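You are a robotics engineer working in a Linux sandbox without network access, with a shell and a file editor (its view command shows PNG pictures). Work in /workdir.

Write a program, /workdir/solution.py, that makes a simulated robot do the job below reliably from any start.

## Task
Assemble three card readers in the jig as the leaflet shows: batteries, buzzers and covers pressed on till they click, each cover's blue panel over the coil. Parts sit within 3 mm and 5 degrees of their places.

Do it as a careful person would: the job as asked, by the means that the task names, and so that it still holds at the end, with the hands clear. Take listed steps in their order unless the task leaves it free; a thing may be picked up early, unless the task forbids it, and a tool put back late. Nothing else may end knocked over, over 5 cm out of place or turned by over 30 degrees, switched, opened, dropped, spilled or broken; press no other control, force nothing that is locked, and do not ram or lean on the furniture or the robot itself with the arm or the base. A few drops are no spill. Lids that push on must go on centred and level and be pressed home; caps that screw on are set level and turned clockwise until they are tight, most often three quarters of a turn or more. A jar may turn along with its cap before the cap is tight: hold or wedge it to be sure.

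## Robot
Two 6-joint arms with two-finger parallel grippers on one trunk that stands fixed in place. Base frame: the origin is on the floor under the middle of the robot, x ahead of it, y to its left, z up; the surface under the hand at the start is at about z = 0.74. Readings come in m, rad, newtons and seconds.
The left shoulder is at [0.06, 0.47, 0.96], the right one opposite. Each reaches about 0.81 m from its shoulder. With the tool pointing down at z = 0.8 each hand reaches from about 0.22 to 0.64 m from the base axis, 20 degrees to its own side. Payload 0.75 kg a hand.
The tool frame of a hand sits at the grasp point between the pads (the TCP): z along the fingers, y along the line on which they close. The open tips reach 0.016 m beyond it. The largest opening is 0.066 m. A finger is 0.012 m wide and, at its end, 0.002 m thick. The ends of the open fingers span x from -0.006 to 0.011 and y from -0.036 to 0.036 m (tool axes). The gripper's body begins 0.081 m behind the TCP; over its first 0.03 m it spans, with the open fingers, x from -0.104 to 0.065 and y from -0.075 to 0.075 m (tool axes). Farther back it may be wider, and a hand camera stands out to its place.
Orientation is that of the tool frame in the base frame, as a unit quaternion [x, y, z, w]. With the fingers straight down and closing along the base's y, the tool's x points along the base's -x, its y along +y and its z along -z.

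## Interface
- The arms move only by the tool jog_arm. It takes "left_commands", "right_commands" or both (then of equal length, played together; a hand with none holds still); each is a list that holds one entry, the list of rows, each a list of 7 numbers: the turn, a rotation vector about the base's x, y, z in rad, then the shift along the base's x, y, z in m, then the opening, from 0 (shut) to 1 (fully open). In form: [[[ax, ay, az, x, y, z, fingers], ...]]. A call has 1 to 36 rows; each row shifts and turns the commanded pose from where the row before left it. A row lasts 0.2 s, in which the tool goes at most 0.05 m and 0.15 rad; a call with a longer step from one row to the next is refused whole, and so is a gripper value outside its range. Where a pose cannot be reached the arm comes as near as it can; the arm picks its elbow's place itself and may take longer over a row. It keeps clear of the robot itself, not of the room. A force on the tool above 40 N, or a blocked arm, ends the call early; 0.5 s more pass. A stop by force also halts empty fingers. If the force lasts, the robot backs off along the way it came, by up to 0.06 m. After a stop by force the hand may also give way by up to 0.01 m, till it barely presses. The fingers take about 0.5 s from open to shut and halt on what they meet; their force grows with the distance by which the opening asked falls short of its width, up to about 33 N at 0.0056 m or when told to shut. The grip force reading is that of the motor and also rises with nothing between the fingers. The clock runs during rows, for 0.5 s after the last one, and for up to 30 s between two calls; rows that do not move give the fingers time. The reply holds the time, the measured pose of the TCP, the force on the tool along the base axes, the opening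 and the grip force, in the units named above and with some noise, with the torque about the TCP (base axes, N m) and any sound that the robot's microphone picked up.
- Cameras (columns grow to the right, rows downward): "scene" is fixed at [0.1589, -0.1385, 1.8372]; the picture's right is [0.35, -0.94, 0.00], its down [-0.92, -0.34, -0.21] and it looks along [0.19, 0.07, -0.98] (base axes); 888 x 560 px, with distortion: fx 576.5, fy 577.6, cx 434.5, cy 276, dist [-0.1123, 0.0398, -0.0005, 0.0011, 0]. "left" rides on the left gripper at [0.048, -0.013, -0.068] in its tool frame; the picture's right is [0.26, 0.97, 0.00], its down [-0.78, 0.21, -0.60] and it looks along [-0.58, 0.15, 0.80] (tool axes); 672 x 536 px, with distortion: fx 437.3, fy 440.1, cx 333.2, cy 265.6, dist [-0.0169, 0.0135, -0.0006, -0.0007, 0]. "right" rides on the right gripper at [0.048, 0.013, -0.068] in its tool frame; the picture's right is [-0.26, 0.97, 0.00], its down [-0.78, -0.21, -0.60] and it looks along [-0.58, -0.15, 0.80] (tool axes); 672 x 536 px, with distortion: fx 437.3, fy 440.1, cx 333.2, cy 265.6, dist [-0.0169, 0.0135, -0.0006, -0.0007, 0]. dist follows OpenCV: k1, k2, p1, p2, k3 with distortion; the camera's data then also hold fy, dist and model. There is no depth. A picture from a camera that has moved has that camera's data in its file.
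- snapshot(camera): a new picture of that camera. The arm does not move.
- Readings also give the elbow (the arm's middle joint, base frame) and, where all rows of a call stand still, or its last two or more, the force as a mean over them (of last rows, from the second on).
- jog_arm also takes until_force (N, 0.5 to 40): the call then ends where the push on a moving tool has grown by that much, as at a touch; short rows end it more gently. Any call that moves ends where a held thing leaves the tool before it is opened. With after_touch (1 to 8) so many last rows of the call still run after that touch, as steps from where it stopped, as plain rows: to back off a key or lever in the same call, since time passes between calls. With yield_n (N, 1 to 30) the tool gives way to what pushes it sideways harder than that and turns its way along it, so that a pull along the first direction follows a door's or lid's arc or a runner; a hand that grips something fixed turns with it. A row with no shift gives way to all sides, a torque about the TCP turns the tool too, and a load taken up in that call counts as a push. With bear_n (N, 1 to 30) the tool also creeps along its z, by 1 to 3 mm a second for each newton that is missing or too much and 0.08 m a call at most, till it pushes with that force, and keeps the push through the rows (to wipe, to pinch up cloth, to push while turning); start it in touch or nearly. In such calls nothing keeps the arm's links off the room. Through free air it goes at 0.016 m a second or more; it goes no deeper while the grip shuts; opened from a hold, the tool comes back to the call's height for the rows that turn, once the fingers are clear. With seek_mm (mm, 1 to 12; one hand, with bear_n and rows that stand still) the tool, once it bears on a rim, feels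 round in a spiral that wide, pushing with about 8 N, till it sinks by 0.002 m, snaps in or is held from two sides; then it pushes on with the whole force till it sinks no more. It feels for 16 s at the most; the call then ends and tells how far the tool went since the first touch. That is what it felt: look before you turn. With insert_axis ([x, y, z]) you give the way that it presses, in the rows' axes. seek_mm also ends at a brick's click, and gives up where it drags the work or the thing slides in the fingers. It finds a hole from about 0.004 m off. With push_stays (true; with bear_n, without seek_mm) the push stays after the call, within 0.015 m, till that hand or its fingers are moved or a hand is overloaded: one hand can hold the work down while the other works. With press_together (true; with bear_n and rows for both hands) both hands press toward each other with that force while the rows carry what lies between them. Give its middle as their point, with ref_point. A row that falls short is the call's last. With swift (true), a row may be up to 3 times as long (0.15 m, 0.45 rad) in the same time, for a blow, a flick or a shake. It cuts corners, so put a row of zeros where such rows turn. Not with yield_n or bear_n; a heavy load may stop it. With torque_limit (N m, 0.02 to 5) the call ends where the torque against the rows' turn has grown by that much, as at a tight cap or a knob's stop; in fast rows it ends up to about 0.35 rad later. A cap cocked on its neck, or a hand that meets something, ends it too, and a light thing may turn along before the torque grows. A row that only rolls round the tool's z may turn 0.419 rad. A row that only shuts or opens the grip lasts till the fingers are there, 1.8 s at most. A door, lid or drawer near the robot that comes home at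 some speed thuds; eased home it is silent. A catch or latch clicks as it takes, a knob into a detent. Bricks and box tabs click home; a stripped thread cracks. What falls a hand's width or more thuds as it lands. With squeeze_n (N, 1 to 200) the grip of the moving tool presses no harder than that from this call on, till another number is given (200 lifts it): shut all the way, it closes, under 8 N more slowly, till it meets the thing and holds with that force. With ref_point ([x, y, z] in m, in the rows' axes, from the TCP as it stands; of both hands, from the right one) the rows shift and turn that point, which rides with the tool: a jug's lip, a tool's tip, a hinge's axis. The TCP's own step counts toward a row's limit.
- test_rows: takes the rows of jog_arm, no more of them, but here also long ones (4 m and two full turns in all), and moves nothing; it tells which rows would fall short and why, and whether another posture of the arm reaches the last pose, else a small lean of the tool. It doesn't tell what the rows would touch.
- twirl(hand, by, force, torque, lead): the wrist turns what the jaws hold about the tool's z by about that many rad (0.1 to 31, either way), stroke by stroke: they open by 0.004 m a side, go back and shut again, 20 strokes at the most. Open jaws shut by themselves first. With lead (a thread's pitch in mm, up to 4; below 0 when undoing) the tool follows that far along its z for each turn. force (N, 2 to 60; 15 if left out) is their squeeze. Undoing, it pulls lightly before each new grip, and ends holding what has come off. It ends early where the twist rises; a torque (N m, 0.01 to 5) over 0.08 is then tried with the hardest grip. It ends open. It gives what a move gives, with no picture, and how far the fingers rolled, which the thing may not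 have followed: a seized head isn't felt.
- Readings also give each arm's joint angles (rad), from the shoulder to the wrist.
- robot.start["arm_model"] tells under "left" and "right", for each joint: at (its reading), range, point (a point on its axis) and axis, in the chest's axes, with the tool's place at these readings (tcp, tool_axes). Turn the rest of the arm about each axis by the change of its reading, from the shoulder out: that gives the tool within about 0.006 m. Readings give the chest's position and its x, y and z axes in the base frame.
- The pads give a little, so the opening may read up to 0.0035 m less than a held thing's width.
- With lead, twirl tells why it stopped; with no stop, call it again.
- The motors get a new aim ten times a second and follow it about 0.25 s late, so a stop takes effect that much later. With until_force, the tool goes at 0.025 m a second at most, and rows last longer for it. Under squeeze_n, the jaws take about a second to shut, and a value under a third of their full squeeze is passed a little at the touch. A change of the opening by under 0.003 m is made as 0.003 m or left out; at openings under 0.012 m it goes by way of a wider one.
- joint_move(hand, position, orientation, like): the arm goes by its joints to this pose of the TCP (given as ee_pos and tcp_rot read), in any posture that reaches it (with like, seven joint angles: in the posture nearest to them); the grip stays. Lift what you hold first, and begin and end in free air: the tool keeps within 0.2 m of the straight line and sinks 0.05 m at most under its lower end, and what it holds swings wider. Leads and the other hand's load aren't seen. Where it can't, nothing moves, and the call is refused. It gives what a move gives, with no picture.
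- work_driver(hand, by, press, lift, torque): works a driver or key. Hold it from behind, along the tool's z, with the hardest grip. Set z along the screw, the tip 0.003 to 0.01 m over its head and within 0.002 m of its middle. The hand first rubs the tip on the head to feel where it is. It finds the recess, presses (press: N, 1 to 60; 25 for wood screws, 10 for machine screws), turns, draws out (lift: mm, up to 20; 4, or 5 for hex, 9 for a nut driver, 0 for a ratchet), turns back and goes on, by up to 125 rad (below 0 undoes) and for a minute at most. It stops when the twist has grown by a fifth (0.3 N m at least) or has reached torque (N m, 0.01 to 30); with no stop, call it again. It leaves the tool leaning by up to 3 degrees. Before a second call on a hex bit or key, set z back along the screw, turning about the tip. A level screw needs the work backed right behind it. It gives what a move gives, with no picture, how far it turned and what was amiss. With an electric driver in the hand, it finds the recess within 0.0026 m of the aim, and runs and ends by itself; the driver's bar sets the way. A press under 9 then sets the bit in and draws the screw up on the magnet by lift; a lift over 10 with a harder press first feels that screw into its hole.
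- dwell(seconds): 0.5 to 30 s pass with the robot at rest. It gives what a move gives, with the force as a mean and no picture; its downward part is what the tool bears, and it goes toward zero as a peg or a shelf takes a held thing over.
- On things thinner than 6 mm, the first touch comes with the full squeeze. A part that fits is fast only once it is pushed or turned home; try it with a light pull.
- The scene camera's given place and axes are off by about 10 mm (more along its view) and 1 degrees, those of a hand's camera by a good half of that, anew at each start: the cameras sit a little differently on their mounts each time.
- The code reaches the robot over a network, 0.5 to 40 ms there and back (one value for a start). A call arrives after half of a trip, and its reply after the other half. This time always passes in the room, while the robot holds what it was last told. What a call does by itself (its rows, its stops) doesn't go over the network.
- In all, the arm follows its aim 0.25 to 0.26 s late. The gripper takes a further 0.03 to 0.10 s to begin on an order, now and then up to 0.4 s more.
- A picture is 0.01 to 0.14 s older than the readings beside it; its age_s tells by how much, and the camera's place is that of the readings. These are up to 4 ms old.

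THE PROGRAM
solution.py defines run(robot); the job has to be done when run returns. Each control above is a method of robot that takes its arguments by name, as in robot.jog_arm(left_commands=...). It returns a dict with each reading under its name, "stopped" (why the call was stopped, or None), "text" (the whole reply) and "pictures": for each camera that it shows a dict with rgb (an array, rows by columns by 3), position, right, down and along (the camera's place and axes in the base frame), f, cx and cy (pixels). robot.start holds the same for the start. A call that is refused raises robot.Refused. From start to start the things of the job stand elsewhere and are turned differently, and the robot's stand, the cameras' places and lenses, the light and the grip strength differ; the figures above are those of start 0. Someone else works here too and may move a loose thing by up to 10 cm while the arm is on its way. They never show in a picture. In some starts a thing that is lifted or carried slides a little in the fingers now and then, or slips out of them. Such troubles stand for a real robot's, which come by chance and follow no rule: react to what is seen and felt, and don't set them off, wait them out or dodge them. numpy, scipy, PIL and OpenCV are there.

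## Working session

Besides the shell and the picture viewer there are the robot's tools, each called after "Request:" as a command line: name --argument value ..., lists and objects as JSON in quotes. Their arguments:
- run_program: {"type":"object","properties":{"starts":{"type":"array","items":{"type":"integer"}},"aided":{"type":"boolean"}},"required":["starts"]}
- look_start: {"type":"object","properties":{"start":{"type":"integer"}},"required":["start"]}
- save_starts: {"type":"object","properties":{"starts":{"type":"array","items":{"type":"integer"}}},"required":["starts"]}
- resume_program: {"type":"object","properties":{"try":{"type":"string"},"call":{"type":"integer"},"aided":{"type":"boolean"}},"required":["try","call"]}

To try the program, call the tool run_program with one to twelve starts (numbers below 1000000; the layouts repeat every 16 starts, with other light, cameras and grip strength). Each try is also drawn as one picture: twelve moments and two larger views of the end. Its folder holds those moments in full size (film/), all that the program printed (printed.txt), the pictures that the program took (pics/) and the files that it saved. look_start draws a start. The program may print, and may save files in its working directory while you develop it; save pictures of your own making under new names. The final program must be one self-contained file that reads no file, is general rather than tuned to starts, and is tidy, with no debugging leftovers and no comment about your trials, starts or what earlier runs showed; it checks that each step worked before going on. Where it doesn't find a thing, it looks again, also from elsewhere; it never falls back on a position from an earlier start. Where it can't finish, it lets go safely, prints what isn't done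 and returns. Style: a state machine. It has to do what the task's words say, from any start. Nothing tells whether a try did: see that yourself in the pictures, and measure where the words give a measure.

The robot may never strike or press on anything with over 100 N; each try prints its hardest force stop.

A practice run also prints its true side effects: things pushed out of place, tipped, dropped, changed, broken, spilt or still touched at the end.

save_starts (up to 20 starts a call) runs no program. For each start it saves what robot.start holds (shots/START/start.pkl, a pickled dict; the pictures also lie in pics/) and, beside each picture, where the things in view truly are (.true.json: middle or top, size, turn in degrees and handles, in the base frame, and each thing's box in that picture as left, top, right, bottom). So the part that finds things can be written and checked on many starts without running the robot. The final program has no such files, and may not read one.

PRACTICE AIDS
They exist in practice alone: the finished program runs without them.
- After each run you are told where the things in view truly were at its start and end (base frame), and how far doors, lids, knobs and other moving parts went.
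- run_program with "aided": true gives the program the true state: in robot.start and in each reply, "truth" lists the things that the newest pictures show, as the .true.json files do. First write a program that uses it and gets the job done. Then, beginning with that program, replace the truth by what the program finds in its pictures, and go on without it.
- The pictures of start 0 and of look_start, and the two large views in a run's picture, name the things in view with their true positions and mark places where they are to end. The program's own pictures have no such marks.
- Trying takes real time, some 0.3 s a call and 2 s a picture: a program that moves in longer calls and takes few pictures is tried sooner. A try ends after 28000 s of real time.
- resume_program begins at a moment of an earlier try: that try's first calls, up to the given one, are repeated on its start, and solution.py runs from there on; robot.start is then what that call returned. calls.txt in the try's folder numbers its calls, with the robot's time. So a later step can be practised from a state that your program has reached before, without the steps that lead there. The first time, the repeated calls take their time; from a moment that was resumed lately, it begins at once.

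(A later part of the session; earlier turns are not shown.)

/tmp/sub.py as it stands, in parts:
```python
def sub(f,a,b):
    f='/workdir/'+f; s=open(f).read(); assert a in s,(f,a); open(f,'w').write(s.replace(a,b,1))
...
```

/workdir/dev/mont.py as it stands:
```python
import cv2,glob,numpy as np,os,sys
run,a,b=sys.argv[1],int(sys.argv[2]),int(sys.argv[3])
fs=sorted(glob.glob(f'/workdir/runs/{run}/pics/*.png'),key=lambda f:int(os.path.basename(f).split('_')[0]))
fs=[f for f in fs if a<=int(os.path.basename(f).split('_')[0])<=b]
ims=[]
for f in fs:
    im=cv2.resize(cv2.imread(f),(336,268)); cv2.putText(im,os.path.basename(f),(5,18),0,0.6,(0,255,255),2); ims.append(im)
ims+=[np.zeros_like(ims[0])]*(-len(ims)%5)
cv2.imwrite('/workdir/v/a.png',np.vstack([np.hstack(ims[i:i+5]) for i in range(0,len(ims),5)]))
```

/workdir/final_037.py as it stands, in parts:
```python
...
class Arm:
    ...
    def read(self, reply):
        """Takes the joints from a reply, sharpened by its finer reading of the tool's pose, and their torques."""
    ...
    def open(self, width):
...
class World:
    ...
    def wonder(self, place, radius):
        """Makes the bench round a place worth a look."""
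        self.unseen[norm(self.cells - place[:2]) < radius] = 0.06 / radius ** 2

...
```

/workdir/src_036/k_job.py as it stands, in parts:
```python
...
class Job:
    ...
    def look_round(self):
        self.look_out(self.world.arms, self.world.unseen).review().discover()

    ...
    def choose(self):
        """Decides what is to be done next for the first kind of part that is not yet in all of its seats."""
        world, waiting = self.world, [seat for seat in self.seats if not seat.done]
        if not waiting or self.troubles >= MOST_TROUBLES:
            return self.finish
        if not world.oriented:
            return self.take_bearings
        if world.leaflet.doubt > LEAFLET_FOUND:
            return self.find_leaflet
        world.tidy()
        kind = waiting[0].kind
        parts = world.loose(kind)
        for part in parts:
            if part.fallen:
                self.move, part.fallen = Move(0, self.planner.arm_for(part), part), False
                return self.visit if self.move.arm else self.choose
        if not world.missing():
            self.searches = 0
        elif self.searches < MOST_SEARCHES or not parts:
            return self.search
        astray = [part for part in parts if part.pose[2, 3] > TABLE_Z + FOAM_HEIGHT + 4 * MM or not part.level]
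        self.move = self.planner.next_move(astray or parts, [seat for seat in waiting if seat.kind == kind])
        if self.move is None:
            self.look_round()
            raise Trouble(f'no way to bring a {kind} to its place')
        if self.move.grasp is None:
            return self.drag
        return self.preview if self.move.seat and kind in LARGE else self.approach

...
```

View /workdir/v/b.png

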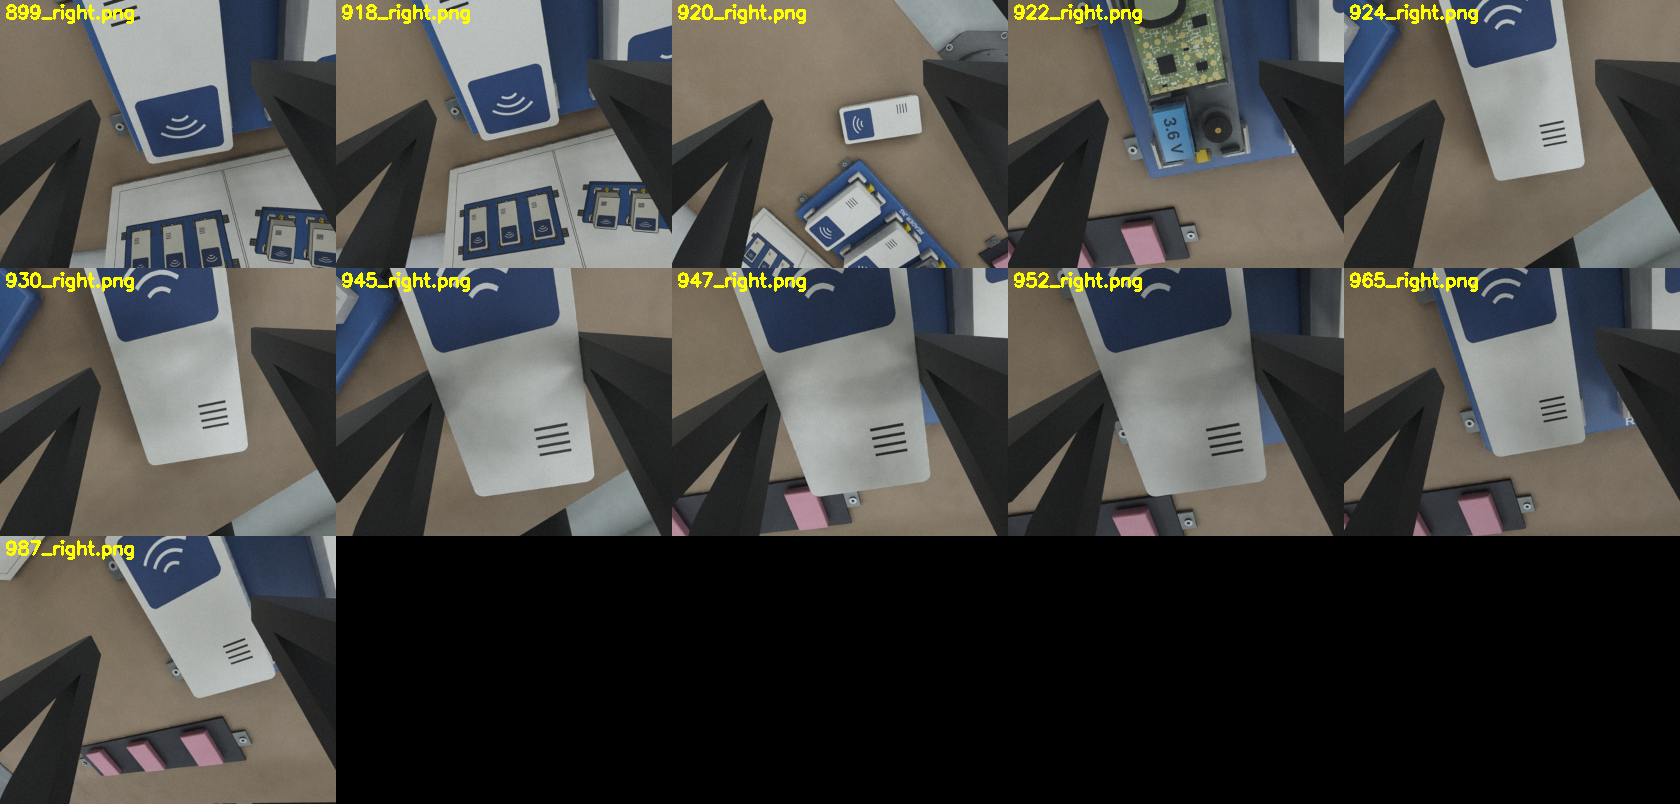

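```bash
cd /workdir && cat src/i_world.py
```

```text
# ------------------------------------------------------------------- world

READERS = 3
ORDER = ('chassis', 'board', 'battery', 'buzzer', 'cover')
AREA_LOW, AREA_HIGH = np.array([0.17, -0.76]), np.array([0.78, 0.76])
MAP_CELL = 5 * MM
FOAM_HEIGHT = 11 * MM
CLOSE = 0.19
PLAIN = 0.1
LEAFLET_FOUND = 20 * MM
SYMMETRY = {'jig': 1, 'chassis': 1, 'board': 1, 'battery': 2, 'buzzer': 24, 'cover': 1}
ANYWHERE = spread_of((1000, 1000, 1.5), (0.2, 0.2, 60))
LYING = spread_of((40, 40, 0.3), (0.2, 0.2, 30))
FALLEN = spread_of(20, 20)
NUDGED = spread_of((5, 5, 0.1), (0.1, 0.1, 6))
STEADY = spread_of(0.5, 0.5)
GRIPPED = spread_of((1, 0.4, 1), (1, 2, 1))
SLIPPED = spread_of((3, 0.4, 3), (1, 5, 1))


def between_fingers(hold, spread):
    """The covariance, in a held part's own frame, of a spread given at the fingertips in the tool's axes."""
    rates = adjoint(inv(hold) @ frame(TIP))
    return rates @ variance(spread) @ rates.T


def on_bench(pose, spread):
    """The covariance, in a lying part's own frame, of a spread given in level axes."""
    rates = adjoint(frame(rotation=pose[:3, :3].T))
    return rates @ variance(spread) @ rates.T


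def lookalikes(kind, fallen):
    """The poses in which a part may lie, in the frame of a guess at it."""
    turns = [(0, 0, 0)] + [(0, 0, 180)] * (kind in ('chassis', 'board'))
    if fallen and kind == 'battery':
        turns += [(0, 90, 0), (90, 0, 0), (90, 0, 60), (90, 0, 120)]
    if fallen and kind == 'buzzer':
        turns += [(0, 90, yaw) for yaw in range(0, 180, 30)]
    turns = Rotation.from_euler('xyz', turns, degrees=True).as_matrix()
    return [SHAPES[kind].resting(turn) if turn[2, 2] < 0.5 else frame(rotation=turn) for turn in turns]


class World:
    """What the robot knows: its arms, the things that it has seen, and where the bench is bare."""

    def __init__(self, robot):
        self.robot, self.belief = robot, Belief()
        self.arms = [Arm(robot, name, self.belief) for name in ('left', 'right')]
        self.cells = np.dstack(np.meshgrid(*(np.arange(a, b, MAP_CELL) for a, b in zip(AREA_LOW, AREA_HIGH))))
        self.jig = Thing(self.belief, 'jig', frame([*(AREA_LOW + AREA_HIGH) / 2, TABLE_Z]), ANYWHERE)
        self.leaflet = Thing(self.belief, 'leaflet', self.behind_jig(), ANYWHERE)
        self.things, self.lost, self.dropped, self.oriented = [self.jig, self.leaflet], [], set(), False
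        self.bare, self.unseen = np.zeros(self.cells.shape[:2], bool), np.zeros(self.cells.shape[:2])

    def start_anew(self):
        """Forgets what lies on the bench, and what was learnt of the jig's place and of the arms' errors."""
        for thing in [thing for thing in self.things if thing.loose]:
            self.forget(thing)
        for arm in self.arms:
            arm.forget_errors()
        self.jig.put(frame([*self.jig.pose[:2, 3], TABLE_Z], rot_z(-90 * DEG)), ANYWHERE)
        self.guess_leaflet()
        self.lost, self.bare[:], self.unseen[:] = [], False, np.abs(self.cells[..., 0] - 0.47) < 0.27

    def bench(self):
        """The corners of the area in which the parts lie."""
        middle = self.jig.pose[1, 3]
        return np.maximum(AREA_LOW, [0, middle - 0.57]), np.minimum(AREA_HIGH, [1, middle + 0.57])

    def within(self, low, high):
        return ((self.cells > low) & (self.cells < high)).all(-1)

    def clarity(self, eye, stride=1):
        """How likely a part on each cell of the map is to be found from here."""
        distances = np.hypot(norm(self.cells[::stride, ::stride] - eye[:2]), eye[2] - TABLE_Z)
        return np.clip((0.56 - distances) / 0.2, 0, 0.9)

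    def loose(self, kind):
        return [thing for thing in self.things if thing.kind == kind and thing.loose]

    def missing(self):
        return [kind for kind in ORDER if sum(thing.kind == kind for thing in self.things) < READERS]

    def places_lost(self, kind):
        """Where the parts of a kind that are missing were last."""
        return [place[:2] for lost, place in self.lost if lost == kind and kind in self.missing()]

    def behind_jig(self, shift=0.0):
        """The pose of the leaflet if it stands so far to the right of the jig's middle."""
        return levelled(self.jig.pose) @ frame([shift, 0.165, TABLE_Z - self.jig.pose[2, 3]])

    def guess_leaflet(self):
        self.leaflet.put(self.behind_jig(), spread_of((35, 14, 0.5), (0.7, 0.2, 3)))

    def leaflet_shifts(self):
        """How far to the right the leaflet may stand, given where the bench has shown bare."""
        x, y, _ = carry(inv(self.behind_jig()), np.insert(self.cells[self.bare], 2, TABLE_Z, axis=1)).T
        shifts = np.arange(-0.14, 0.141, 0.004)
        covered = (np.abs(x[np.abs(y + 0.025) < 0.015] - shifts[:, None]) < SHAPES['leaflet'].high[0]).sum(1)
        return shifts[covered < covered.min() + 12]

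    def wonder(self, place, radius):
        """Makes the bench round a place worth a look."""
        self.unseen[norm(self.cells - place[:2]) < radius] = 0.06 / radius ** 2

    def forget(self, thing):
        """Strikes off a thing that is not where it was. One that was being handled may lie anyhow."""
        if thing.parent or thing.failures:
            self.dropped.add(thing.kind)
        self.wonder(thing.middle, 0.12)
        self.bare[norm(self.cells - thing.middle[:2]) < 0.12] = False
        self.lost.append((thing.kind, thing.middle))
        self.things.remove(thing)
        self.belief.forget(thing)

    def widen_search(self):
        """Takes the parts that are still missing to have fallen, and makes their last places worth another look."""
        self.dropped.update(self.missing())
        for _, place in self.lost:
            self.wonder(place, 0.12)

    def double_of(self, kind, middle, but=None):
        return any(thing is not but and thing.kind == kind and norm(thing.middle - middle) < 0.85 * thing.shape.high[2]
                   for thing in self.things)

    def tidy(self):
        """Strikes off the things that were found twice, and the notes on lost ones that have turned up."""
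        for thing in self.things[::-1]:
            if thing.loose and self.double_of(thing.kind, thing.middle, thing):
                self.things.remove(thing)
                self.belief.forget(thing)
        self.lost = [(kind, place) for kind, place in self.lost if kind in self.missing()]

    def overlaps(self, kind, pose):
        """Whether a part at this pose would take up much of the room of a thing that is known."""
        shape = SHAPES[kind]
        for thing in self.things:
            if isinstance(thing.parent, Arm) or thing is self.leaflet:
                continue
            between = inv(thing.pose) @ pose
            for a, b, way in ((shape, thing.shape, between), (thing.shape, shape, inv(between))):
                points = carry(way, a.middle + (a.high - a.low) * np.c_[rect(-0.3, 0.3, -0.3, 0.3), np.zeros(4)])
                inside = (points > b.low - [0, 0, 0.02]) & (points < b.high + [0, 0, 0.005])
                if inside.all(1).any():
                    return True
        return False

    def look(self, arm):
        if arm.still < 2:
            arm.jog([], rest=2 - arm.still)
        return Sight(self, arm, self.robot.snapshot(camera=arm.name)['pictures'][arm.name])


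class Sight:
    """One picture of a hand's camera, and what it adds to the belief."""

    def __init__(self, world, arm, picture):
        self.world, self.belief, self.arm, self.view = world, world.belief, arm, View(picture)
        self.features = colour_features(self.view.rgb)
        arm.bench_colour = bench_colour(self.features, arm.bench_colour)
        self.view.chances = colour_chances(self.features, arm.bench_colour)
        self.fingers = fingers_shape(arm.width + (1.5 * MM if arm.held else 0))
        if not arm.calibrated and arm.width > 0.06:
            fit = fit_fingers(self.view, self.fingers, inv(arm.camera.value))
            if fit.quality > 0.6:
                self.belief.fuse([(arm.camera, -adjoint(arm.camera.value))], fit.information, fit.pull,
                                 spread_of(0.25, 0.25))
                arm.calibrated = True
        self.view.pose = arm.camera.pose
        self.seen = set()

    def in_camera(self, pose):
        return inv(self.arm.camera.pose) @ pose

    def shows(self, thing):
        x, y, z = carry(inv(self.arm.camera.pose), thing.middle)
        reach = 1.3 * thing.shape.radius
        return z + reach > 0.02 and abs(x) < 0.8 * z + reach and abs(y) < 0.63 * z + reach

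    def scene(self, thing):
        """The fingers and the things that may hide this one or lie behind it."""
        eye = self.arm.camera.pose[:3, 3]

        def cone(other):
            distance = norm(other.middle - eye)
            return (other.middle - eye) / distance, np.arcsin(min(other.shape.radius / distance, 1))

        way, angle = cone(thing)
        scene = [(self.fingers, inv(self.arm.camera.value))]
        for other in self.world.things:
            other_way, other_angle = cone(other)
            if other is not thing and np.arccos(min(way @ other_way, 1)) < angle + other_angle:
                scene.append((other.shape, self.in_camera(other.pose)))
        return scene

    def rates(self, thing):
        pose = thing.pose
        return thing.links(pose) + [(member, -block) for member, block in self.arm.camera.links(pose)]

    def fit(self, thing, spread=STEADY):
        """Fits a thing's shape where it is believed to be, allowing for this much more than the belief's doubt."""
        prior = self.belief.doubt(self.rates(thing)) + variance(spread) + variance(STEADY)
        return fit_shape(self.view, thing.shape, self.scene(thing), self.in_camera(thing.pose), prior)

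    def accept(self, thing, fit):
        floor = SHAPE_ERROR * (15 if thing.kind == 'leaflet' else 1)
        self.belief.fuse(self.rates(thing), fit.information, fit.pull, floor)
        self.view.pose = self.arm.camera.pose
        self.seen.add(thing)

    def colours(self, thing, pose=None):
        return colour_check(self.view, thing.shape, self.scene(thing),
                            self.in_camera(thing.pose) if pose is None else pose)

    def measure(self, thing, spread=None, margin=0.03):
        """Sharpens the belief with a thing that shows where it should or, within `spread`, where it has got to."""
        fit = self.fit(thing)
        if spread is not None and fit and (fit.quality < 0.72 or fit.surprise > 9):
            wider = self.fit(thing, spread)
            if wider.merit > max(fit.merit + margin, 0.55):
                self.belief.loosen(thing, spread)
                fit = wider
        if fit is None or fit.merit < 0.44 or self.colours(thing, fit.pose)[1] < 0.25:
            return False
        self.accept(thing, fit)
        return True

    def check_hold(self):
        """Measures the held part anew, unless it looks as it did when it was last measured. False if that fails."""
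        arm, part = self.arm, self.arm.held
        light = np.log(cv2.GaussianBlur(self.view.rgb.sum(2, dtype=np.float32), (0, 0), 1.5) + 20)
        slopes, slipped = np.dstack(np.gradient(light)), between_fingers(part.value, SLIPPED)
        if arm.hold_picture:
            mask, before = arm.hold_picture
            if unit(before.ravel()) @ unit(slopes[mask].ravel()) > 0.6:
                return True
            self.belief.loosen(part, slipped)
        if not self.measure(part, slipped * (6 if arm.hold_picture else 1), margin=0.1):
            return self.colours(part)[1] > (0.8 if arm.hold_picture else 0.5)
        mask = fill_shape(np.zeros(light.shape, np.uint8), part.shape, self.in_camera(part.pose), self.view.pixels)
        mask = cv2.erode(mask, np.ones((9, 9), np.uint8)) * self.unhidden([]) > 0
        arm.hold_picture = mask, slopes[mask]
        return True

    def review(self, centre=None, radius=1.0):
        """Measures the things around a place, and forgets the loose ones that are plainly not there."""
        eye = self.arm.camera.pose[:3, 3]
        for thing in sorted(self.world.things, key=lambda t: (t.loose, -t.shape.radius / norm(t.middle - eye))):
            far = centre is not None and norm((thing.middle - centre)[:2]) > radius + min(thing.shape.radius, 0.06)
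            if far or thing in self.seen or isinstance(thing.parent, Arm) or not self.shows(thing):
                continue
            if thing is self.world.leaflet and thing.doubt > LEAFLET_FOUND:
                continue
            if thing.loose:
                self.belief.loosen(thing, on_bench(thing.pose, 0.04 * NUDGED))
            if self.colours(thing)[0] < (0.2 if thing.kind in ORDER else 0.03):
                continue
            if self.measure(thing, on_bench(thing.pose, NUDGED) if thing.loose else None):
                self.check_top(thing)
            elif thing.loose:
                share, agreement = self.colours(thing)
                if share > 0.6 and (agreement < 0.3 or norm(thing.middle - eye) < CLOSE):
                    self.world.forget(thing)
        return self

    def mottle(self, part, pose):
        """How much fine pattern shows on the top of a part at this pose; NaN if that face is not in plain view."""
        pose, reach = self.in_camera(pose), np.outer(part.shape.high[:2], np.linspace(-0.5, 0.5, 17))
        points = carry(pose, np.stack(np.meshgrid(*reach, part.shape.high[2]), -1).reshape(-1, 3))
        pixels, hidden = self.view.pixels(points), first_hits(self.scene(part), unit(points))[0] < norm(points) - MM
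        if hidden.any() or not self.view.inside(pixels).all() or unit(points.mean(0)) @ pose[:3, 2] > -0.3:
            return np.nan
        columns, rows = np.round(pixels).astype(int).T
        patch = self.features[rows, columns].reshape(17, 17, 3)
        return np.percentile(norm(patch - cv2.blur(patch, (9, 9))), 93)

    def check_top(self, part):
        """Only its print or its dot tells the top of a small part from its underside."""
        if part.loose and part.kind in SMALL and norm(part.middle - self.view.pose[:3, 3]) < CLOSE:
            over = part.pose @ part.shape.turned(rot_y(np.pi))
            if self.mottle(part, part.pose) < PLAIN or self.mottle(part, over) > 2 * PLAIN:
                part.fallen |= not part.tumbled
                part.put(over, spread_of(2, 3))

    def unhidden(self, things):
        """A mask of the picture without the fingers and these things."""
        mask = fill_shape(np.zeros(self.view.rgb.shape[:2], np.uint8), self.fingers, inv(self.arm.camera.value),
                          self.view.pixels)
        for thing in things:
            if self.shows(thing):
                fill_shape(mask, thing.shape, self.in_camera(thing.pose), self.view.pixels)
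        return 1 - cv2.dilate(mask, np.ones((7, 7), np.uint8)).astype(np.float32)

    def find_jig(self):
        """Finds the jig by its colours, however far off the belief is. False unless most of it shows."""
        jig, self.view.clear = self.world.jig, self.unhidden([])
        poses = candidates(self.view, 'jig', AREA_LOW, AREA_HIGH, frame([0, 0, TABLE_Z]), ('table',), 0.15)
        if not poses:
            return False
        plain = colour_check(self.view, jig.shape, self.scene(jig)[:1], self.in_camera(poses[0]))[0] > 0.6
        information = np.diag(spread_of((8, 8, 99), (99, 99, 4)) ** -2) * (1 if plain else 0.02)
        self.belief.fuse(self.rates(jig), information, information @ six_of(inv(jig.pose) @ poses[0]))
        self.world.guess_leaflet()
        self.view.pose = self.arm.camera.pose
        if plain and not self.measure(jig):
            raise Trouble('the jig is not where its colours show')
        return plain

    def discover(self, centre=None, radius=0.42):
        """Finds things that are not known yet around a place, and notes where the bench is bare."""
        world = self.world
        centre = self.view.pose[:3, 3] if centre is None else centre
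        for kind in sorted(world.dropped.intersection(SMALL)):
            self.discover_fallen(kind)
        self.view.clear = self.unhidden([self.arm.held] if self.arm.held else [])
        low, high = np.clip([centre[:2] - radius, centre[:2] + radius], *world.bench())
        for kind in ('cover', 'chassis', 'board', 'battery', 'buzzer'):
            rest = frame([0, 0, TABLE_Z + FOAM_HEIGHT * (kind == 'board')])
            grounds = ('black', 'table') if kind == 'board' else ('table',)
            for pose in candidates(self.view, kind, low, high, rest, grounds, 0.22):
                if not world.overlaps(kind, pose):
                    self.examine_lying(kind, pose)
        plan = Plan(self.view, AREA_LOW, AREA_HIGH, TABLE_Z, MAP_CELL)
        clear = world.clarity(self.view.pose[:3, 3]) * world.within(*world.bench())
        world.bare |= (plan.chance(['table']) > 0) & (clear > 0.3)
        shown = cv2.erode(plan.shown.astype(np.uint8), np.ones((7, 7), np.uint8))
        world.unseen *= 1 - clear * shown * world.within(low, high)
        for kind in sorted(world.dropped.difference(SMALL), reverse=True):
            self.discover_fallen(kind)
        return self

    def discover_fallen(self, kind):
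        """Finds a lost part that may lie askew, and on top of other things."""
        world, places = self.world, np.array(self.world.places_lost(kind))
        if len(places) == 0:
            return None
        low, high = np.clip([places.min(0) - 0.15, places.max(0) + 0.15], *world.bench())
        self.view.clear = self.unhidden([thing for thing in world.things
                                         if thing is self.arm.held or thing.kind == kind and kind in SMALL])
        rest = frame([0, 0, TABLE_Z + 0.018])
        poses = candidates(self.view, kind, low, high, rest, (), 0.2)[:6]
        if kind in UNDERSIDE_PAINT and kind in world.dropped:
            poses += candidates(self.view, kind, low, high, rest @ SHAPES[kind].resting(rot_y(np.pi)), (), 0.38)[:3]
        return next(filter(None, (self.examine_fallen(kind, pose) for pose in poses)), None)

    def reconsider(self, part):
        """Finds a fallen part anew from close by, where its sides look less alike. Returns the better guess, if any."""
        guess = self.fit(part, spread_of(4, 10))
        self.world.forget(part)
        found = self.review(part.middle, 0.1).discover_fallen(part.kind)
        if guess and (found is None or guess.merit > self.fit(found).merit):
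            if found:
                self.world.forget(found)
            found = self.examine(part.kind, self.view.pose @ guess.pose, FALLEN, variance(STEADY))
            if found:
                self.check_top(found)
        return found

    def examine_fallen(self, kind, pose):
        """Moves a guess along the line of sight till it rests on what lies there, and examines it."""
        shape, scene = SHAPES[kind], [(thing.shape, self.in_camera(thing.pose)) for thing in self.world.things]
        foot = np.stack(np.meshgrid(*np.outer(shape.high[:2], np.linspace(-0.8, 0.8, 12)), 0), -1).reshape(-1, 3)
        rays = unit(carry(self.in_camera(pose), foot))
        heights = carry(self.view.pose, rays * np.minimum(first_hits(scene, rays)[0], 9)[:, None])[:, 2]
        ray = carry(pose, shape.middle) - self.view.pose[:3, 3]
        ray /= min(ray[2], -0.01)
        ground = np.clip(np.percentile(heights, 85), TABLE_Z, TABLE_Z + 0.05)
        pose = shifted(pose, (ground - shape.heights(pose).min()) * ray)
        uneven = np.clip(np.ptp(np.maximum(heights, TABLE_Z)) / 0.01, 0.2 if kind in SMALL else 1, 1)
        along = np.r_[8 * MM * uneven * ray @ pose[:3, :3], 0, 0, 0]
        near = spread_of((4, 4, 4 * uneven), (11 * uneven, 11 * uneven, 11))
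        part = self.examine(kind, pose, FALLEN, variance(near) + np.outer(along, along), True)
        if part:
            part.fallen = True
            self.check_top(part)
        return part

    def examine_lying(self, kind, pose):
        if kind in SMALL and self.world.places_lost(kind):
            return self.examine_fallen(kind, pose)
        lying = LYING + spread_of((0, 0, 7 * (kind == 'board')), 0)
        sideways = 2 + 10 * norm(pose[:3, 3] - self.view.pose[:3, 3])
        return self.examine(kind, pose, lying, variance(np.minimum(lying, spread_of((sideways, sideways, 7), 6))))

    def examine(self, kind, pose, spread, near, fallen=False):
        """Keeps and returns a guess at a thing if the picture's edges bear it out within the covariance `near`."""
        trials, level = [], np.outer(*[[0, 0, 1, 1, 1, 0]] * 2)
        for turn in lookalikes(kind, fallen):
            thing, rates = Thing(self.belief, kind, pose @ turn, spread), adjoint(inv(turn))
            prior = rates @ near @ rates.T + self.belief.doubt(self.rates(thing)[1:]) * level + variance(STEADY)
            fit = fit_shape(self.view, thing.shape, self.scene(thing), self.in_camera(thing.pose), prior)
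            if fit and fit.merit > 0.6:
                share, agreement = self.colours(thing, fit.pose)
                middle = carry(self.view.pose @ fit.pose, thing.shape.middle)
                sunk = fallen and thing.shape.heights(self.view.pose @ fit.pose).min() < TABLE_Z - 6 * MM
                likely = share > 0.4 and agreement > (0.58 if fallen else 0.45)
                if likely and not sunk and not self.world.double_of(kind, middle):
                    trials.append((fit.merit - 15 * carry(turn, thing.shape.middle)[2], thing.value, fit))
            self.belief.forget(thing)
        if not trials:
            return None
        _, pose, fit = max(trials, key=lambda trial: trial[0])
        thing = Thing(self.belief, kind, pose, spread)
        self.accept(thing, fit)
        self.world.things.append(thing)
        return thing
```

```bash
cd /workdir && cat > /tmp/e.py <<'EOF'
exec(open('dev/sub.py').read())
sub('src/k_job.py','''        if self.move is None:
            self.look_round()
''','''        if self.move is None:
            for part in parts:
                world.wonder(part.middle, 0.06)
            self.look_round()
''')
EOF
python3 /tmp/e.py; python3 build.py
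```

```text
built 2681 lines
```

Request:
run_program --starts '[215,218,219,220,221,222,223,224,225,226,227,228]' --aided true

```text
start 215: the program ran to its end; ended at 993 s after 923 calls; force stops 0; side effects: none; picture: runs/038_start215/film.png
truly, at the start (base frame, m): reader chassis middle [0.512, 0.063, 0.749], turned 76.0 degrees; reader board middle [0.36, 0.18, 0.756], turned -90.0 degrees; reader chassis middle [0.493, 0.196, 0.749], turned -167.0 degrees; reader board middle [0.363, 0.1, 0.756], turned -88.0 degrees; reader chassis middle [0.612, 0.252, 0.749], turned 39.0 degrees; reader board middle [0.363, 0.022, 0.756], turned -86.0 degrees; battery pack middle [0.337, -0.133, 0.747], turned 150.0 degrees; buzzer middle [0.385, -0.131, 0.747], turned 159.0 degrees; reader cover middle [0.433, -0.347, 0.75], turned -121.0 degrees; battery pack middle [0.329, -0.065, 0.747], turned -107.0 degrees; buzzer middle [0.489, -0.446, 0.747], turned -66.0 degrees; reader cover middle [0.374, -0.564, 0.75], turned -89.0 degrees; battery pack middle [0.636, -0.398, 0.747], turned 71.0 degrees; buzzer middle [0.325, -0.288, 0.747], turned -74.0 degrees; reader cover middle [0.499, -0.561, 0.75], turned 180.0 degrees; leaflet middle [0.672, -0.104, 0.887], turned -87.0 degrees
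truly, at the end (base frame, m): reader chassis middle [0.508, -0.05, 0.766], turned -90.0 degrees; reader board middle [0.53, -0.229, 0.774], turned -90.0 degrees; reader chassis middle [0.508, -0.139, 0.766], turned -90.0 degrees; reader board middle [0.53, -0.049, 0.774], turned -90.0 degrees; reader chassis middle [0.509, -0.229, 0.766], turned -90.0 degrees; battery pack middle [0.478, -0.127, 0.774], turned 90.0 degrees; buzzer middle [0.477, -0.242, 0.773], turned 154.0 degrees; reader cover middle [0.508, -0.139, 0.777], turned -90.0 degrees; battery pack middle [0.479, -0.217, 0.774], turned -91.0 degrees; reader cover middle [0.508, -0.05, 0.777], turned -90.0 degrees; reader cover middle [0.509, -0.229, 0.777], turned -90.0 degrees
All three card readers are assembled.
END t=993 calls=923 cpu=97

start 218: the program ran to its end; ended at 987 s after 862 calls; force stops 0; side effects: none; picture: runs/038_start218/film.png
truly, at the start (base frame, m): reader chassis middle [0.433, 0.235, 0.749], turned 80.0 degrees; reader board middle [0.313, 0.326, 0.756], turned -93.0 degrees; reader chassis middle [0.571, 0.305, 0.749], turned -94.0 degrees; reader board middle [0.313, 0.25, 0.756], turned -88.0 degrees; reader chassis middle [0.515, 0.422, 0.749], turned -44.0 degrees; reader board middle [0.313, 0.172, 0.756], turned -86.0 degrees; battery pack middle [0.358, -0.19, 0.747], turned 128.0 degrees; buzzer middle [0.497, -0.17, 0.747], turned -103.0 degrees; reader cover middle [0.362, -0.342, 0.75], turned 134.0 degrees; battery pack middle [0.318, -0.006, 0.747], turned 43.0 degrees; buzzer middle [0.231, -0.056, 0.747], turned -126.0 degrees; reader cover middle [0.534, -0.273, 0.75], turned 47.0 degrees; battery pack middle [0.304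, 0.082, 0.747], turned 18.0 degrees; buzzer middle [0.257, -0.303, 0.747], turned -28.0 degrees; reader cover middle [0.439, -0.455, 0.75], turned -100.0 degrees; leaflet middle [0.627, 0.028, 0.887], turned -93.0 degrees
truly, at the end (base frame, m): reader chassis middle [0.458, 0.1, 0.766], turned -90.0 degrees; reader chassis middle [0.458, -0.08, 0.766], turned -90.0 degrees; reader chassis middle [0.458, 0.01, 0.766], turned -90.0 degrees; reader cover middle [0.458, 0.01, 0.777], turned -90.0 degrees; reader cover middle [0.458, 0.1, 0.777], turned -90.0 degrees; reader cover middle [0.458, -0.08, 0.777], turned -90.0 degrees; untested board middle [0.256, -0.796, 0.777], turned -90.0 degrees
All three card readers are assembled.
END t=987 calls=862 cpu=86

start 219: the program ran to its end; ended at 1144 s after 967 calls; force stops 0; side effects: none; picture: runs/038_start219/film.png
truly, at the start (base frame, m): reader chassis middle [0.466, 0.288, 0.749], turned 17.0 degrees; reader board middle [0.413, 0.18, 0.756], turned -97.0 degrees; reader chassis middle [0.637, 0.138, 0.749], turned -105.0 degrees; reader board middle [0.413, 0.1, 0.756], turned -88.0 degrees; reader chassis middle [0.332, 0.205, 0.749], turned 6.0 degrees; reader board middle [0.413, 0.022, 0.756], turned -86.0 degrees; battery pack middle [0.526, 0.097, 0.747], turned 91.0 degrees; buzzer middle [0.452, -0.149, 0.747], turned -117.0 degrees; reader cover middle [0.383, -0.365, 0.75], turned 155.0 degrees; battery pack middle [0.346, -0.101, 0.747], turned 94.0 degrees; buzzer middle [0.537, -0.339, 0.747], turned 36.0 degrees; reader cover middle [0.396, -0.546, 0.75], turned -176.0 degrees; battery pack middle [0.482, 0.045, 0.747], turned 34.0 degrees; buzzer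 middle [0.534, -0.566, 0.747], turned -38.0 degrees; reader cover middle [0.501, -0.427, 0.75], turned 16.0 degrees; leaflet middle [0.732, -0.14, 0.887], turned -90.0 degrees
truly, at the end (base frame, m): reader chassis middle [0.558, -0.229, 0.766], turned -90.0 degrees; reader chassis middle [0.557, -0.051, 0.766], turned -90.0 degrees; reader chassis middle [0.557, -0.14, 0.766], turned -90.0 degrees; reader board middle [0.58, -0.14, 0.774], turned -90.0 degrees; battery pack middle [0.527, -0.127, 0.774], turned 89.0 degrees; reader cover middle [0.557, -0.14, 0.777], turned -90.0 degrees; reader cover middle [0.557, -0.051, 0.777], turned -90.0 degrees; battery pack middle [0.527, -0.038, 0.774], turned -91.0 degrees; reader cover middle [0.558, -0.229, 0.777], turned -90.0 degrees
All three card readers are assembled.
END t=1144 calls=967 cpu=111

start 220: the program ran to its end; ended at 1021 s after 949 calls; force stops 0; side effects: none; picture: runs/038_start220/film.png
truly, at the start (base frame, m): reader chassis middle [0.465, 0.137, 0.749], turned 43.0 degrees; reader board middle [0.313, 0.228, 0.756], turned -93.0 degrees; reader chassis middle [0.54, 0.307, 0.749], turned 64.0 degrees; reader board middle [0.313, 0.15, 0.756], turned -88.0 degrees; reader chassis middle [0.376, 0.33, 0.749], turned -56.0 degrees; reader board middle [0.313, 0.072, 0.756], turned -86.0 degrees; battery pack middle [0.349, -0.029, 0.747], turned 157.0 degrees; buzzer middle [0.41, -0.304, 0.747], turned -168.0 degrees; reader cover middle [0.439, -0.565, 0.75], turned -96.0 degrees; battery pack middle [0.248, -0.005, 0.747], turned -172.0 degrees; buzzer middle [0.34, -0.079, 0.747], turned -11.0 degrees; reader cover middle [0.328, -0.446, 0.75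], turned -70.0 degrees; battery pack middle [0.332, -0.154, 0.747], turned 169.0 degrees; buzzer middle [0.493, -0.305, 0.747], turned -164.0 degrees; reader cover middle [0.605, -0.489, 0.75], turned 98.0 degrees; leaflet middle [0.632, -0.09, 0.887], turned -90.0 degrees
truly, at the end (base frame, m): reader chassis middle [0.458, -0.09, 0.766], turned -90.0 degrees; reader board middle [0.481, -0.18, 0.774], turned -90.0 degrees; reader chassis middle [0.458, -0.18, 0.766], turned -90.0 degrees; reader chassis middle [0.457, -0.001, 0.766], turned -90.0 degrees; battery pack middle [0.428, -0.078, 0.774], turned 90.0 degrees; buzzer middle [0.425, -0.013, 0.773], turned 108.0 degrees; reader cover middle [0.458, -0.09, 0.777], turned -90.0 degrees; buzzer middle [0.426, -0.103, 0.773], turned -8.0 degrees; reader cover middle [0.458, -0.18, 0.777], turned -90.0 degrees; battery pack middle [0.428, -0.167, 0.774], turned -90.0 degrees; reader cover middle [0.457, -0.001, 0.777], turned -90.0 degrees
All three card readers are assembled.
END t=1021 calls=949 cpu=93

start 221: the program ran to its end; ended at 1165 s after 1030 calls; force stops 0; side effects: none; picture: runs/038_start221/film.png
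truly, at the start (base frame, m): reader chassis middle [0.531, 0.189, 0.749], turned -125.0 degrees; reader board middle [0.363, 0.278, 0.756], turned -93.0 degrees; reader chassis middle [0.447, 0.386, 0.749], turned 69.0 degrees; reader board middle [0.363, 0.2, 0.756], turned -88.0 degrees; reader chassis middle [0.62, 0.383, 0.749], turned 126.0 degrees; reader board middle [0.363, 0.122, 0.756], turned -86.0 degrees; battery pack middle [0.402, -0.046, 0.747], turned 23.0 degrees; buzzer middle [0.493, -0.236, 0.747], turned 78.0 degrees; reader cover middle [0.66, -0.372, 0.75], turned 4.0 degrees; battery pack middle [0.451, -0.351, 0.747], turned -137.0 degrees; buzzer middle [0.533, -0.392, 0.747], turned -105.0 degrees; reader cover middle [0.312, -0.326, 0.75], turned -174.0 degrees; battery pack middle [0.29, 0.041, 0.747], turned -107.0 degrees; buzzer middle [0.38, 0.014, 0.747], turned -170.0 degrees; reader cover middle [0.331, -0.46, 0.75], turned 99.0 degrees; leaflet middle [0.688, 0.041, 0.887], turned -90.0 degrees
truly, at the end (base frame, m): reader chassis middle [0.507, -0.041, 0.766], turned -90.0 degrees; reader chassis middle [0.507, 0.05, 0.766], turned -90.0 degrees; reader chassis middle [0.508, -0.13, 0.766], turned -90.0 degrees; reader cover middle [0.507, 0.05, 0.777], turned -90.0 degrees; reader cover middle [0.507, -0.041, 0.777], turned -90.0 degrees; reader cover middle [0.508, -0.13, 0.777], turned -90.0 degrees; untested board middle [0.41, -0.846, 0.777], turned -90.0 degrees
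All three card readers are assembled.
END t=1165 calls=1030 cpu=99

start 222: the program ran to its end; ended at 1100 s after 990 calls; force stops 0; side effects: none; picture: runs/038_start222/film.png
truly, at the start (base frame, m): reader chassis middle [0.537, 0.119, 0.749], turned -80.0 degrees; reader board middle [0.413, 0.228, 0.756], turned -93.0 degrees; reader chassis middle [0.555, 0.223, 0.749], turned -115.0 degrees; reader board middle [0.413, 0.15, 0.756], turned -88.0 degrees; reader chassis middle [0.536, 0.383, 0.749], turned 37.0 degrees; reader board middle [0.415, 0.071, 0.756], turned -89.0 degrees; battery pack middle [0.448, -0.211, 0.747], turned -89.0 degrees; buzzer middle [0.338, -0.044, 0.747], turned -162.0 degrees; reader cover middle [0.581, -0.294, 0.75], turned -77.0 degrees; battery pack middle [0.362, -0.113, 0.747], turned 86.0 degrees; buzzer middle [0.343, -0.303, 0.747], turned 6.0 degrees; reader cover middle [0.713, -0.346, 0.75], turned -163.0 degrees; battery pack middle [0.458, -0.052, 0.747], turned 47.0 degrees; buzzer middle [0.409, -0.251, 0.747], turned -144.0 degrees; reader cover middle [0.5, -0.52, 0.75], turned 18.0 degrees; leaflet middle [0.729, -0.058, 0.887], turned -91.0 degrees
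truly, at the end (base frame, m): reader chassis middle [0.557, -0.001, 0.766], turned -90.0 degrees; reader board middle [0.58, 0.0, 0.774], turned -90.0 degrees; reader chassis middle [0.557, -0.09, 0.766], turned -90.0 degrees; reader chassis middle [0.558, -0.18, 0.766], turned -90.0 degrees; reader board middle [0.58, -0.09, 0.774], turned -90.0 degrees; reader cover middle [0.557, -0.09, 0.777], turned -90.0 degrees; battery pack middle [0.527, -0.078, 0.774], turned 90.0 degrees; reader cover middle [0.557, -0.001, 0.777], turned -90.0 degrees; battery pack middle [0.527, 0.012, 0.774], turned 91.0 degrees; reader cover middle [0.558, -0.18, 0.777], turned -90.0 degrees
All three card readers are assembled.
END t=1100 calls=990 cpu=99

start 223: the program ran to its end; ended at 1113 s after 953 calls; force stops 0; side effects: none; picture: runs/038_start223/film.png
truly, at the start (base frame, m): reader chassis middle [0.514, 0.18, 0.749], turned 104.0 degrees; reader board middle [0.36, 0.277, 0.756], turned -93.0 degrees; reader chassis middle [0.519, 0.274, 0.749], turned -96.0 degrees; reader board middle [0.363, 0.2, 0.756], turned -88.0 degrees; reader chassis middle [0.543, 0.414, 0.749], turned 21.0 degrees; reader board middle [0.363, 0.122, 0.756], turned -86.0 degrees; battery pack middle [0.375, -0.17, 0.747], turned 162.0 degrees; buzzer middle [0.348, 0.004, 0.747], turned 120.0 degrees; reader cover middle [0.342, -0.254, 0.75], turned -119.0 degrees; battery pack middle [0.287, 0.153, 0.747], turned -76.0 degrees; buzzer middle [0.348, -0.108, 0.747], turned -73.0 degrees; reader cover middle [0.626, -0.353, 0.75], turned -48.0 degrees; battery pack middle [0.293, 0.009, 0.747], turned -143.0 degrees; buzzer middle [0.405, -0.075,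 0.747], turned -105.0 degrees; reader cover middle [0.431, -0.393, 0.75], turned 43.0 degrees; leaflet middle [0.673, -0.041, 0.887], turned -88.0 degrees
truly, at the end (base frame, m): reader chassis middle [0.508, -0.13, 0.766], turned -90.0 degrees; reader chassis middle [0.508, -0.04, 0.766], turned -90.0 degrees; reader chassis middle [0.509, 0.049, 0.766], turned -90.0 degrees; reader cover middle [0.509, 0.049, 0.777], turned -90.0 degrees; reader cover middle [0.508, -0.04, 0.777], turned -90.0 degrees; reader cover middle [0.508, -0.13, 0.777], turned -90.0 degrees; untested board middle [0.306, -0.846, 0.777], turned -90.0 degrees
All three card readers are assembled.
END t=1114 calls=953 cpu=100

start 224: the program ran to its end; ended at 1130 s after 993 calls; force stops 0; side effects: none; picture: runs/038_start224/film.png
truly, at the start (base frame, m): reader chassis middle [0.518, 0.172, 0.749], turned -83.0 degrees; reader board middle [0.363, 0.278, 0.756], turned -93.0 degrees; reader chassis middle [0.552, 0.274, 0.749], turned -108.0 degrees; reader board middle [0.363, 0.2, 0.756], turned -88.0 degrees; reader chassis middle [0.467, 0.373, 0.749], turned 82.0 degrees; reader board middle [0.363, 0.122, 0.756], turned -86.0 degrees; battery pack middle [0.336, -0.122, 0.747], turned -59.0 degrees; buzzer middle [0.326, -0.181, 0.747], turned 144.0 degrees; reader cover middle [0.477, -0.244, 0.75], turned -94.0 degrees; battery pack middle [0.342, -0.309, 0.747], turned -17.0 degrees; buzzer middle [0.327, -0.075, 0.747], turned -95.0 degrees; reader cover middle [0.472, -0.375, 0.75], turned -76.0 degrees; battery pack middle [0.379, -0.014, 0.747], turned -133.0 degrees; buzzer middle [0.385, -0.43, 0.747], turned -81.0 degrees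; reader cover middle [0.613, -0.454, 0.75], turned -86.0 degrees; leaflet middle [0.669, -0.013, 0.887], turned -94.0 degrees
truly, at the end (base frame, m): reader chassis middle [0.507, 0.051, 0.766], turned -90.0 degrees; reader chassis middle [0.508, -0.039, 0.766], turned -90.0 degrees; reader chassis middle [0.509, -0.129, 0.766], turned -90.0 degrees; reader cover middle [0.509, -0.129, 0.777], turned -90.0 degrees; reader cover middle [0.507, 0.051, 0.777], turned -90.0 degrees; reader cover middle [0.508, -0.039, 0.777], turned -90.0 degrees; untested board middle [0.306, -0.846, 0.777], turned -90.0 degrees; untested board middle [0.41, -0.846, 0.777], turned -90.0 degrees
All three card readers are assembled.
END t=1130 calls=993 cpu=92

start 225: the program ran to its end; ended at 1031 s after 921 calls; force stops 0; side effects: none; picture: runs/038_start225/film.png
truly, at the start (base frame, m): reader chassis middle [0.518, 0.267, 0.749], turned -90.0 degrees; reader board middle [0.363, 0.378, 0.756], turned -93.0 degrees; reader chassis middle [0.483, 0.368, 0.749], turned -95.0 degrees; reader board middle [0.363, 0.3, 0.756], turned -88.0 degrees; reader chassis middle [0.559, 0.546, 0.749], turned 1.0 degrees; reader board middle [0.366, 0.223, 0.756], turned -85.0 degrees; battery pack middle [0.267, 0.079, 0.747], turned 162.0 degrees; buzzer middle [0.318, 0.044, 0.747], turned 108.0 degrees; reader cover middle [0.509, -0.177, 0.75], turned -76.0 degrees; battery pack middle [0.375, 0.12, 0.747], turned 39.0 degrees; buzzer middle [0.579, -0.346, 0.747], turned -68.0 degrees; reader cover middle [0.327, -0.109, 0.75], turned 72.0 degrees; battery pack middle [0.585, -0.266, 0.747], turned 100.0 degrees; buzzer middle [0.427, -0.296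, 0.747], turned -155.0 degrees; reader cover middle [0.387, -0.392, 0.75], turned 35.0 degrees; leaflet middle [0.685, 0.058, 0.887], turned -89.0 degrees
truly, at the end (base frame, m): reader chassis middle [0.507, -0.031, 0.766], turned -90.0 degrees; reader chassis middle [0.509, 0.149, 0.766], turned -90.0 degrees; reader chassis middle [0.508, 0.06, 0.766], turned -90.0 degrees; reader cover middle [0.508, 0.06, 0.777], turned -90.0 degrees; reader cover middle [0.507, -0.031, 0.777], turned -90.0 degrees; reader cover middle [0.509, 0.149, 0.777], turned -90.0 degrees; untested board middle [0.306, -0.746, 0.777], turned -90.0 degrees; untested board middle [0.41, -0.746, 0.777], turned -90.0 degrees; untested board middle [0.306, -0.82, 0.777], turned -90.0 degrees; small board tray middle [0.358, -0.82, 0.772], turned -90.0 degrees; untested board middle [0.41, -0.82, 0.777], turned -90.0 degrees
All three card readers are assembled.
END t=1030 calls=921 cpu=86

start 226: the program ran to its end; ended at 1011 s after 922 calls; force stops 0; side effects: none; picture: runs/038_start226/film.png
truly, at the start (base frame, m): reader chassis middle [0.479, 0.257, 0.749], turned -82.0 degrees; reader board middle [0.363, 0.378, 0.756], turned -93.0 degrees; reader chassis middle [0.53, 0.361, 0.749], turned -104.0 degrees; reader board middle [0.363, 0.3, 0.756], turned -88.0 degrees; reader chassis middle [0.593, 0.496, 0.749], turned 100.0 degrees; reader board middle [0.364, 0.227, 0.756], turned -88.0 degrees; battery pack middle [0.304, 0.063, 0.747], turned 132.0 degrees; buzzer middle [0.29, -0.078, 0.747], turned -84.0 degrees; reader cover middle [0.496, -0.207, 0.75], turned 140.0 degrees; battery pack middle [0.295, 0.157, 0.747], turned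 91.0 degrees; buzzer middle [0.336, -0.053, 0.747], turned 164.0 degrees; reader cover middle [0.416, -0.368, 0.75], turned -179.0 degrees; battery pack middle [0.401, 0.056, 0.747], turned 0.0 degrees; buzzer middle [0.334, -0.107, 0.747], turned 157.0 degrees; reader cover middle [0.34, -0.207, 0.75], turned 166.0 degrees; leaflet middle [0.682, 0.06, 0.887], turned -90.0 degrees
truly, at the end (base frame, m): reader chassis middle [0.508, 0.15, 0.766], turned -90.0 degrees; reader chassis middle [0.507, 0.061, 0.766], turned -90.0 degrees; reader chassis middle [0.508, -0.03, 0.766], turned -90.0 degrees; reader cover middle [0.508, 0.15, 0.777], turned -90.0 degrees; reader cover middle [0.507, 0.061, 0.777], turned -90.0 degrees; reader cover middle [0.508, -0.03, 0.777], turned -90.0 degrees; untested board middle [0.306, -0.746, 0.777], turned -90.0 degrees; untested board middle [0.41, -0.746, 0.777], turned -90.0 degrees; untested board middle [0.306, -0.82, 0.777], turned -90.0 degrees; small board tray middle [0.358, -0.82, 0.772], turned -90.0 degrees; untested board middle [0.41, -0.82, 0.777], turned -90.0 degrees
All three card readers are assembled.
END t=1010 calls=922 cpu=87

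start 227: the program ran to its end; ended at 964 s after 832 calls; force stops 0; side effects: none; picture: runs/038_start227/film.png
truly, at the start (base frame, m): reader chassis middle [0.478, 0.229, 0.749], turned -115.0 degrees; reader board middle [0.363, 0.328, 0.756], turned -93.0 degrees; reader chassis middle [0.656, 0.354, 0.749], turned 111.0 degrees; reader board middle [0.361, 0.253, 0.756], turned -91.0 degrees; reader chassis middle [0.489, 0.448, 0.749], turned 119.0 degrees; reader board middle [0.36, 0.166, 0.756], turned -89.0 degrees; battery pack middle [0.292, -0.146, 0.747], turned 101.0 degrees; buzzer middle [0.351, 0.036, 0.747], turned -84.0 degrees; reader cover middle [0.399, -0.167, 0.75], turned 76.0 degrees; battery pack middle [0.39, -0.029, 0.747], turned -112.0 degrees; buzzer middle [0.376, 0.082, 0.747], turned -61.0 degrees; reader cover middle [0.639, -0.299, 0.75], turned 2.0 degrees; battery pack middle [0.372, -0.25, 0.747], turned -86.0 degrees; buzzer middle [0.417, -0.349, 0.747], turned -63.0 degrees; reader cover middle [0.478, -0.454, 0.75], turned 109.0 degrees; leaflet middle [0.666, 0.025, 0.887], turned -89.0 degrees
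truly, at the end (base frame, m): reader chassis middle [0.508, 0.009, 0.766], turned -90.0 degrees; reader chassis middle [0.507, -0.08, 0.766], turned -90.0 degrees; reader chassis middle [0.508, 0.1, 0.766], turned -90.0 degrees; reader cover middle [0.507, -0.08, 0.777], turned -90.0 degrees; reader cover middle [0.508, 0.1, 0.777], turned -90.0 degrees; reader cover middle [0.508, 0.009, 0.777], turned -90.0 degrees; untested board middle [0.306, -0.796, 0.777], turned -90.0 degrees; untested board middle [0.41, -0.796, 0.777], turned -90.0 degrees
All three card readers are assembled.
END t=964 calls=832 cpu=87

start 228: the program ran to its end; ended at 1172 s after 986 calls; force stops 0; side effects: none; picture: runs/038_start228/film.png
truly, at the start (base frame, m): reader chassis middle [0.692, 0.456, 0.749], turned 142.0 degrees; reader board middle [0.413, 0.278, 0.756], turned -93.0 degrees; reader chassis middle [0.638, 0.239, 0.749], turned -126.0 degrees; reader board middle [0.413, 0.2, 0.756], turned -88.0 degrees; reader chassis middle [0.474, 0.398, 0.749], turned -9.0 degrees; reader board middle [0.413, 0.123, 0.756], turned -89.0 degrees; battery pack middle [0.487, -0.341, 0.747], turned -8.0 degrees; buzzer middle [0.514, -0.473, 0.747], turned 136.0 degrees; reader cover middle [0.428, -0.529, 0.75], turned 134.0 degrees; battery pack middle [0.436, 0.042, 0.747], turned -156.0 degrees; buzzer middle [0.453, -0.431, 0.747], turned 52.0 degrees; reader cover middle [0.604, -0.421, 0.75], turned 5.0 degrees; battery pack middle [0.333, 0.162, 0.747], turned 160.0 degrees; buzzer middle [0.332, -0.037, 0.747], turned 162.0 degrees; reader cover middle [0.481, -0.258, 0.75], turned 94.0 degrees
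truly, at the end (base frame, m): reader chassis middle [0.557, -0.041, 0.766], turned -90.0 degrees; reader chassis middle [0.558, -0.13, 0.766], turned -90.0 degrees; reader chassis middle [0.557, 0.051, 0.766], turned -90.0 degrees; reader cover middle [0.557, -0.041, 0.777], turned -90.0 degrees; reader cover middle [0.558, -0.13, 0.777], turned -90.0 degrees; reader cover middle [0.557, 0.051, 0.777], turned -90.0 degrees
grip: the fingers do not get down beside the cover
All three card readers are assembled.
END t=1172 calls=986 cpu=100
```

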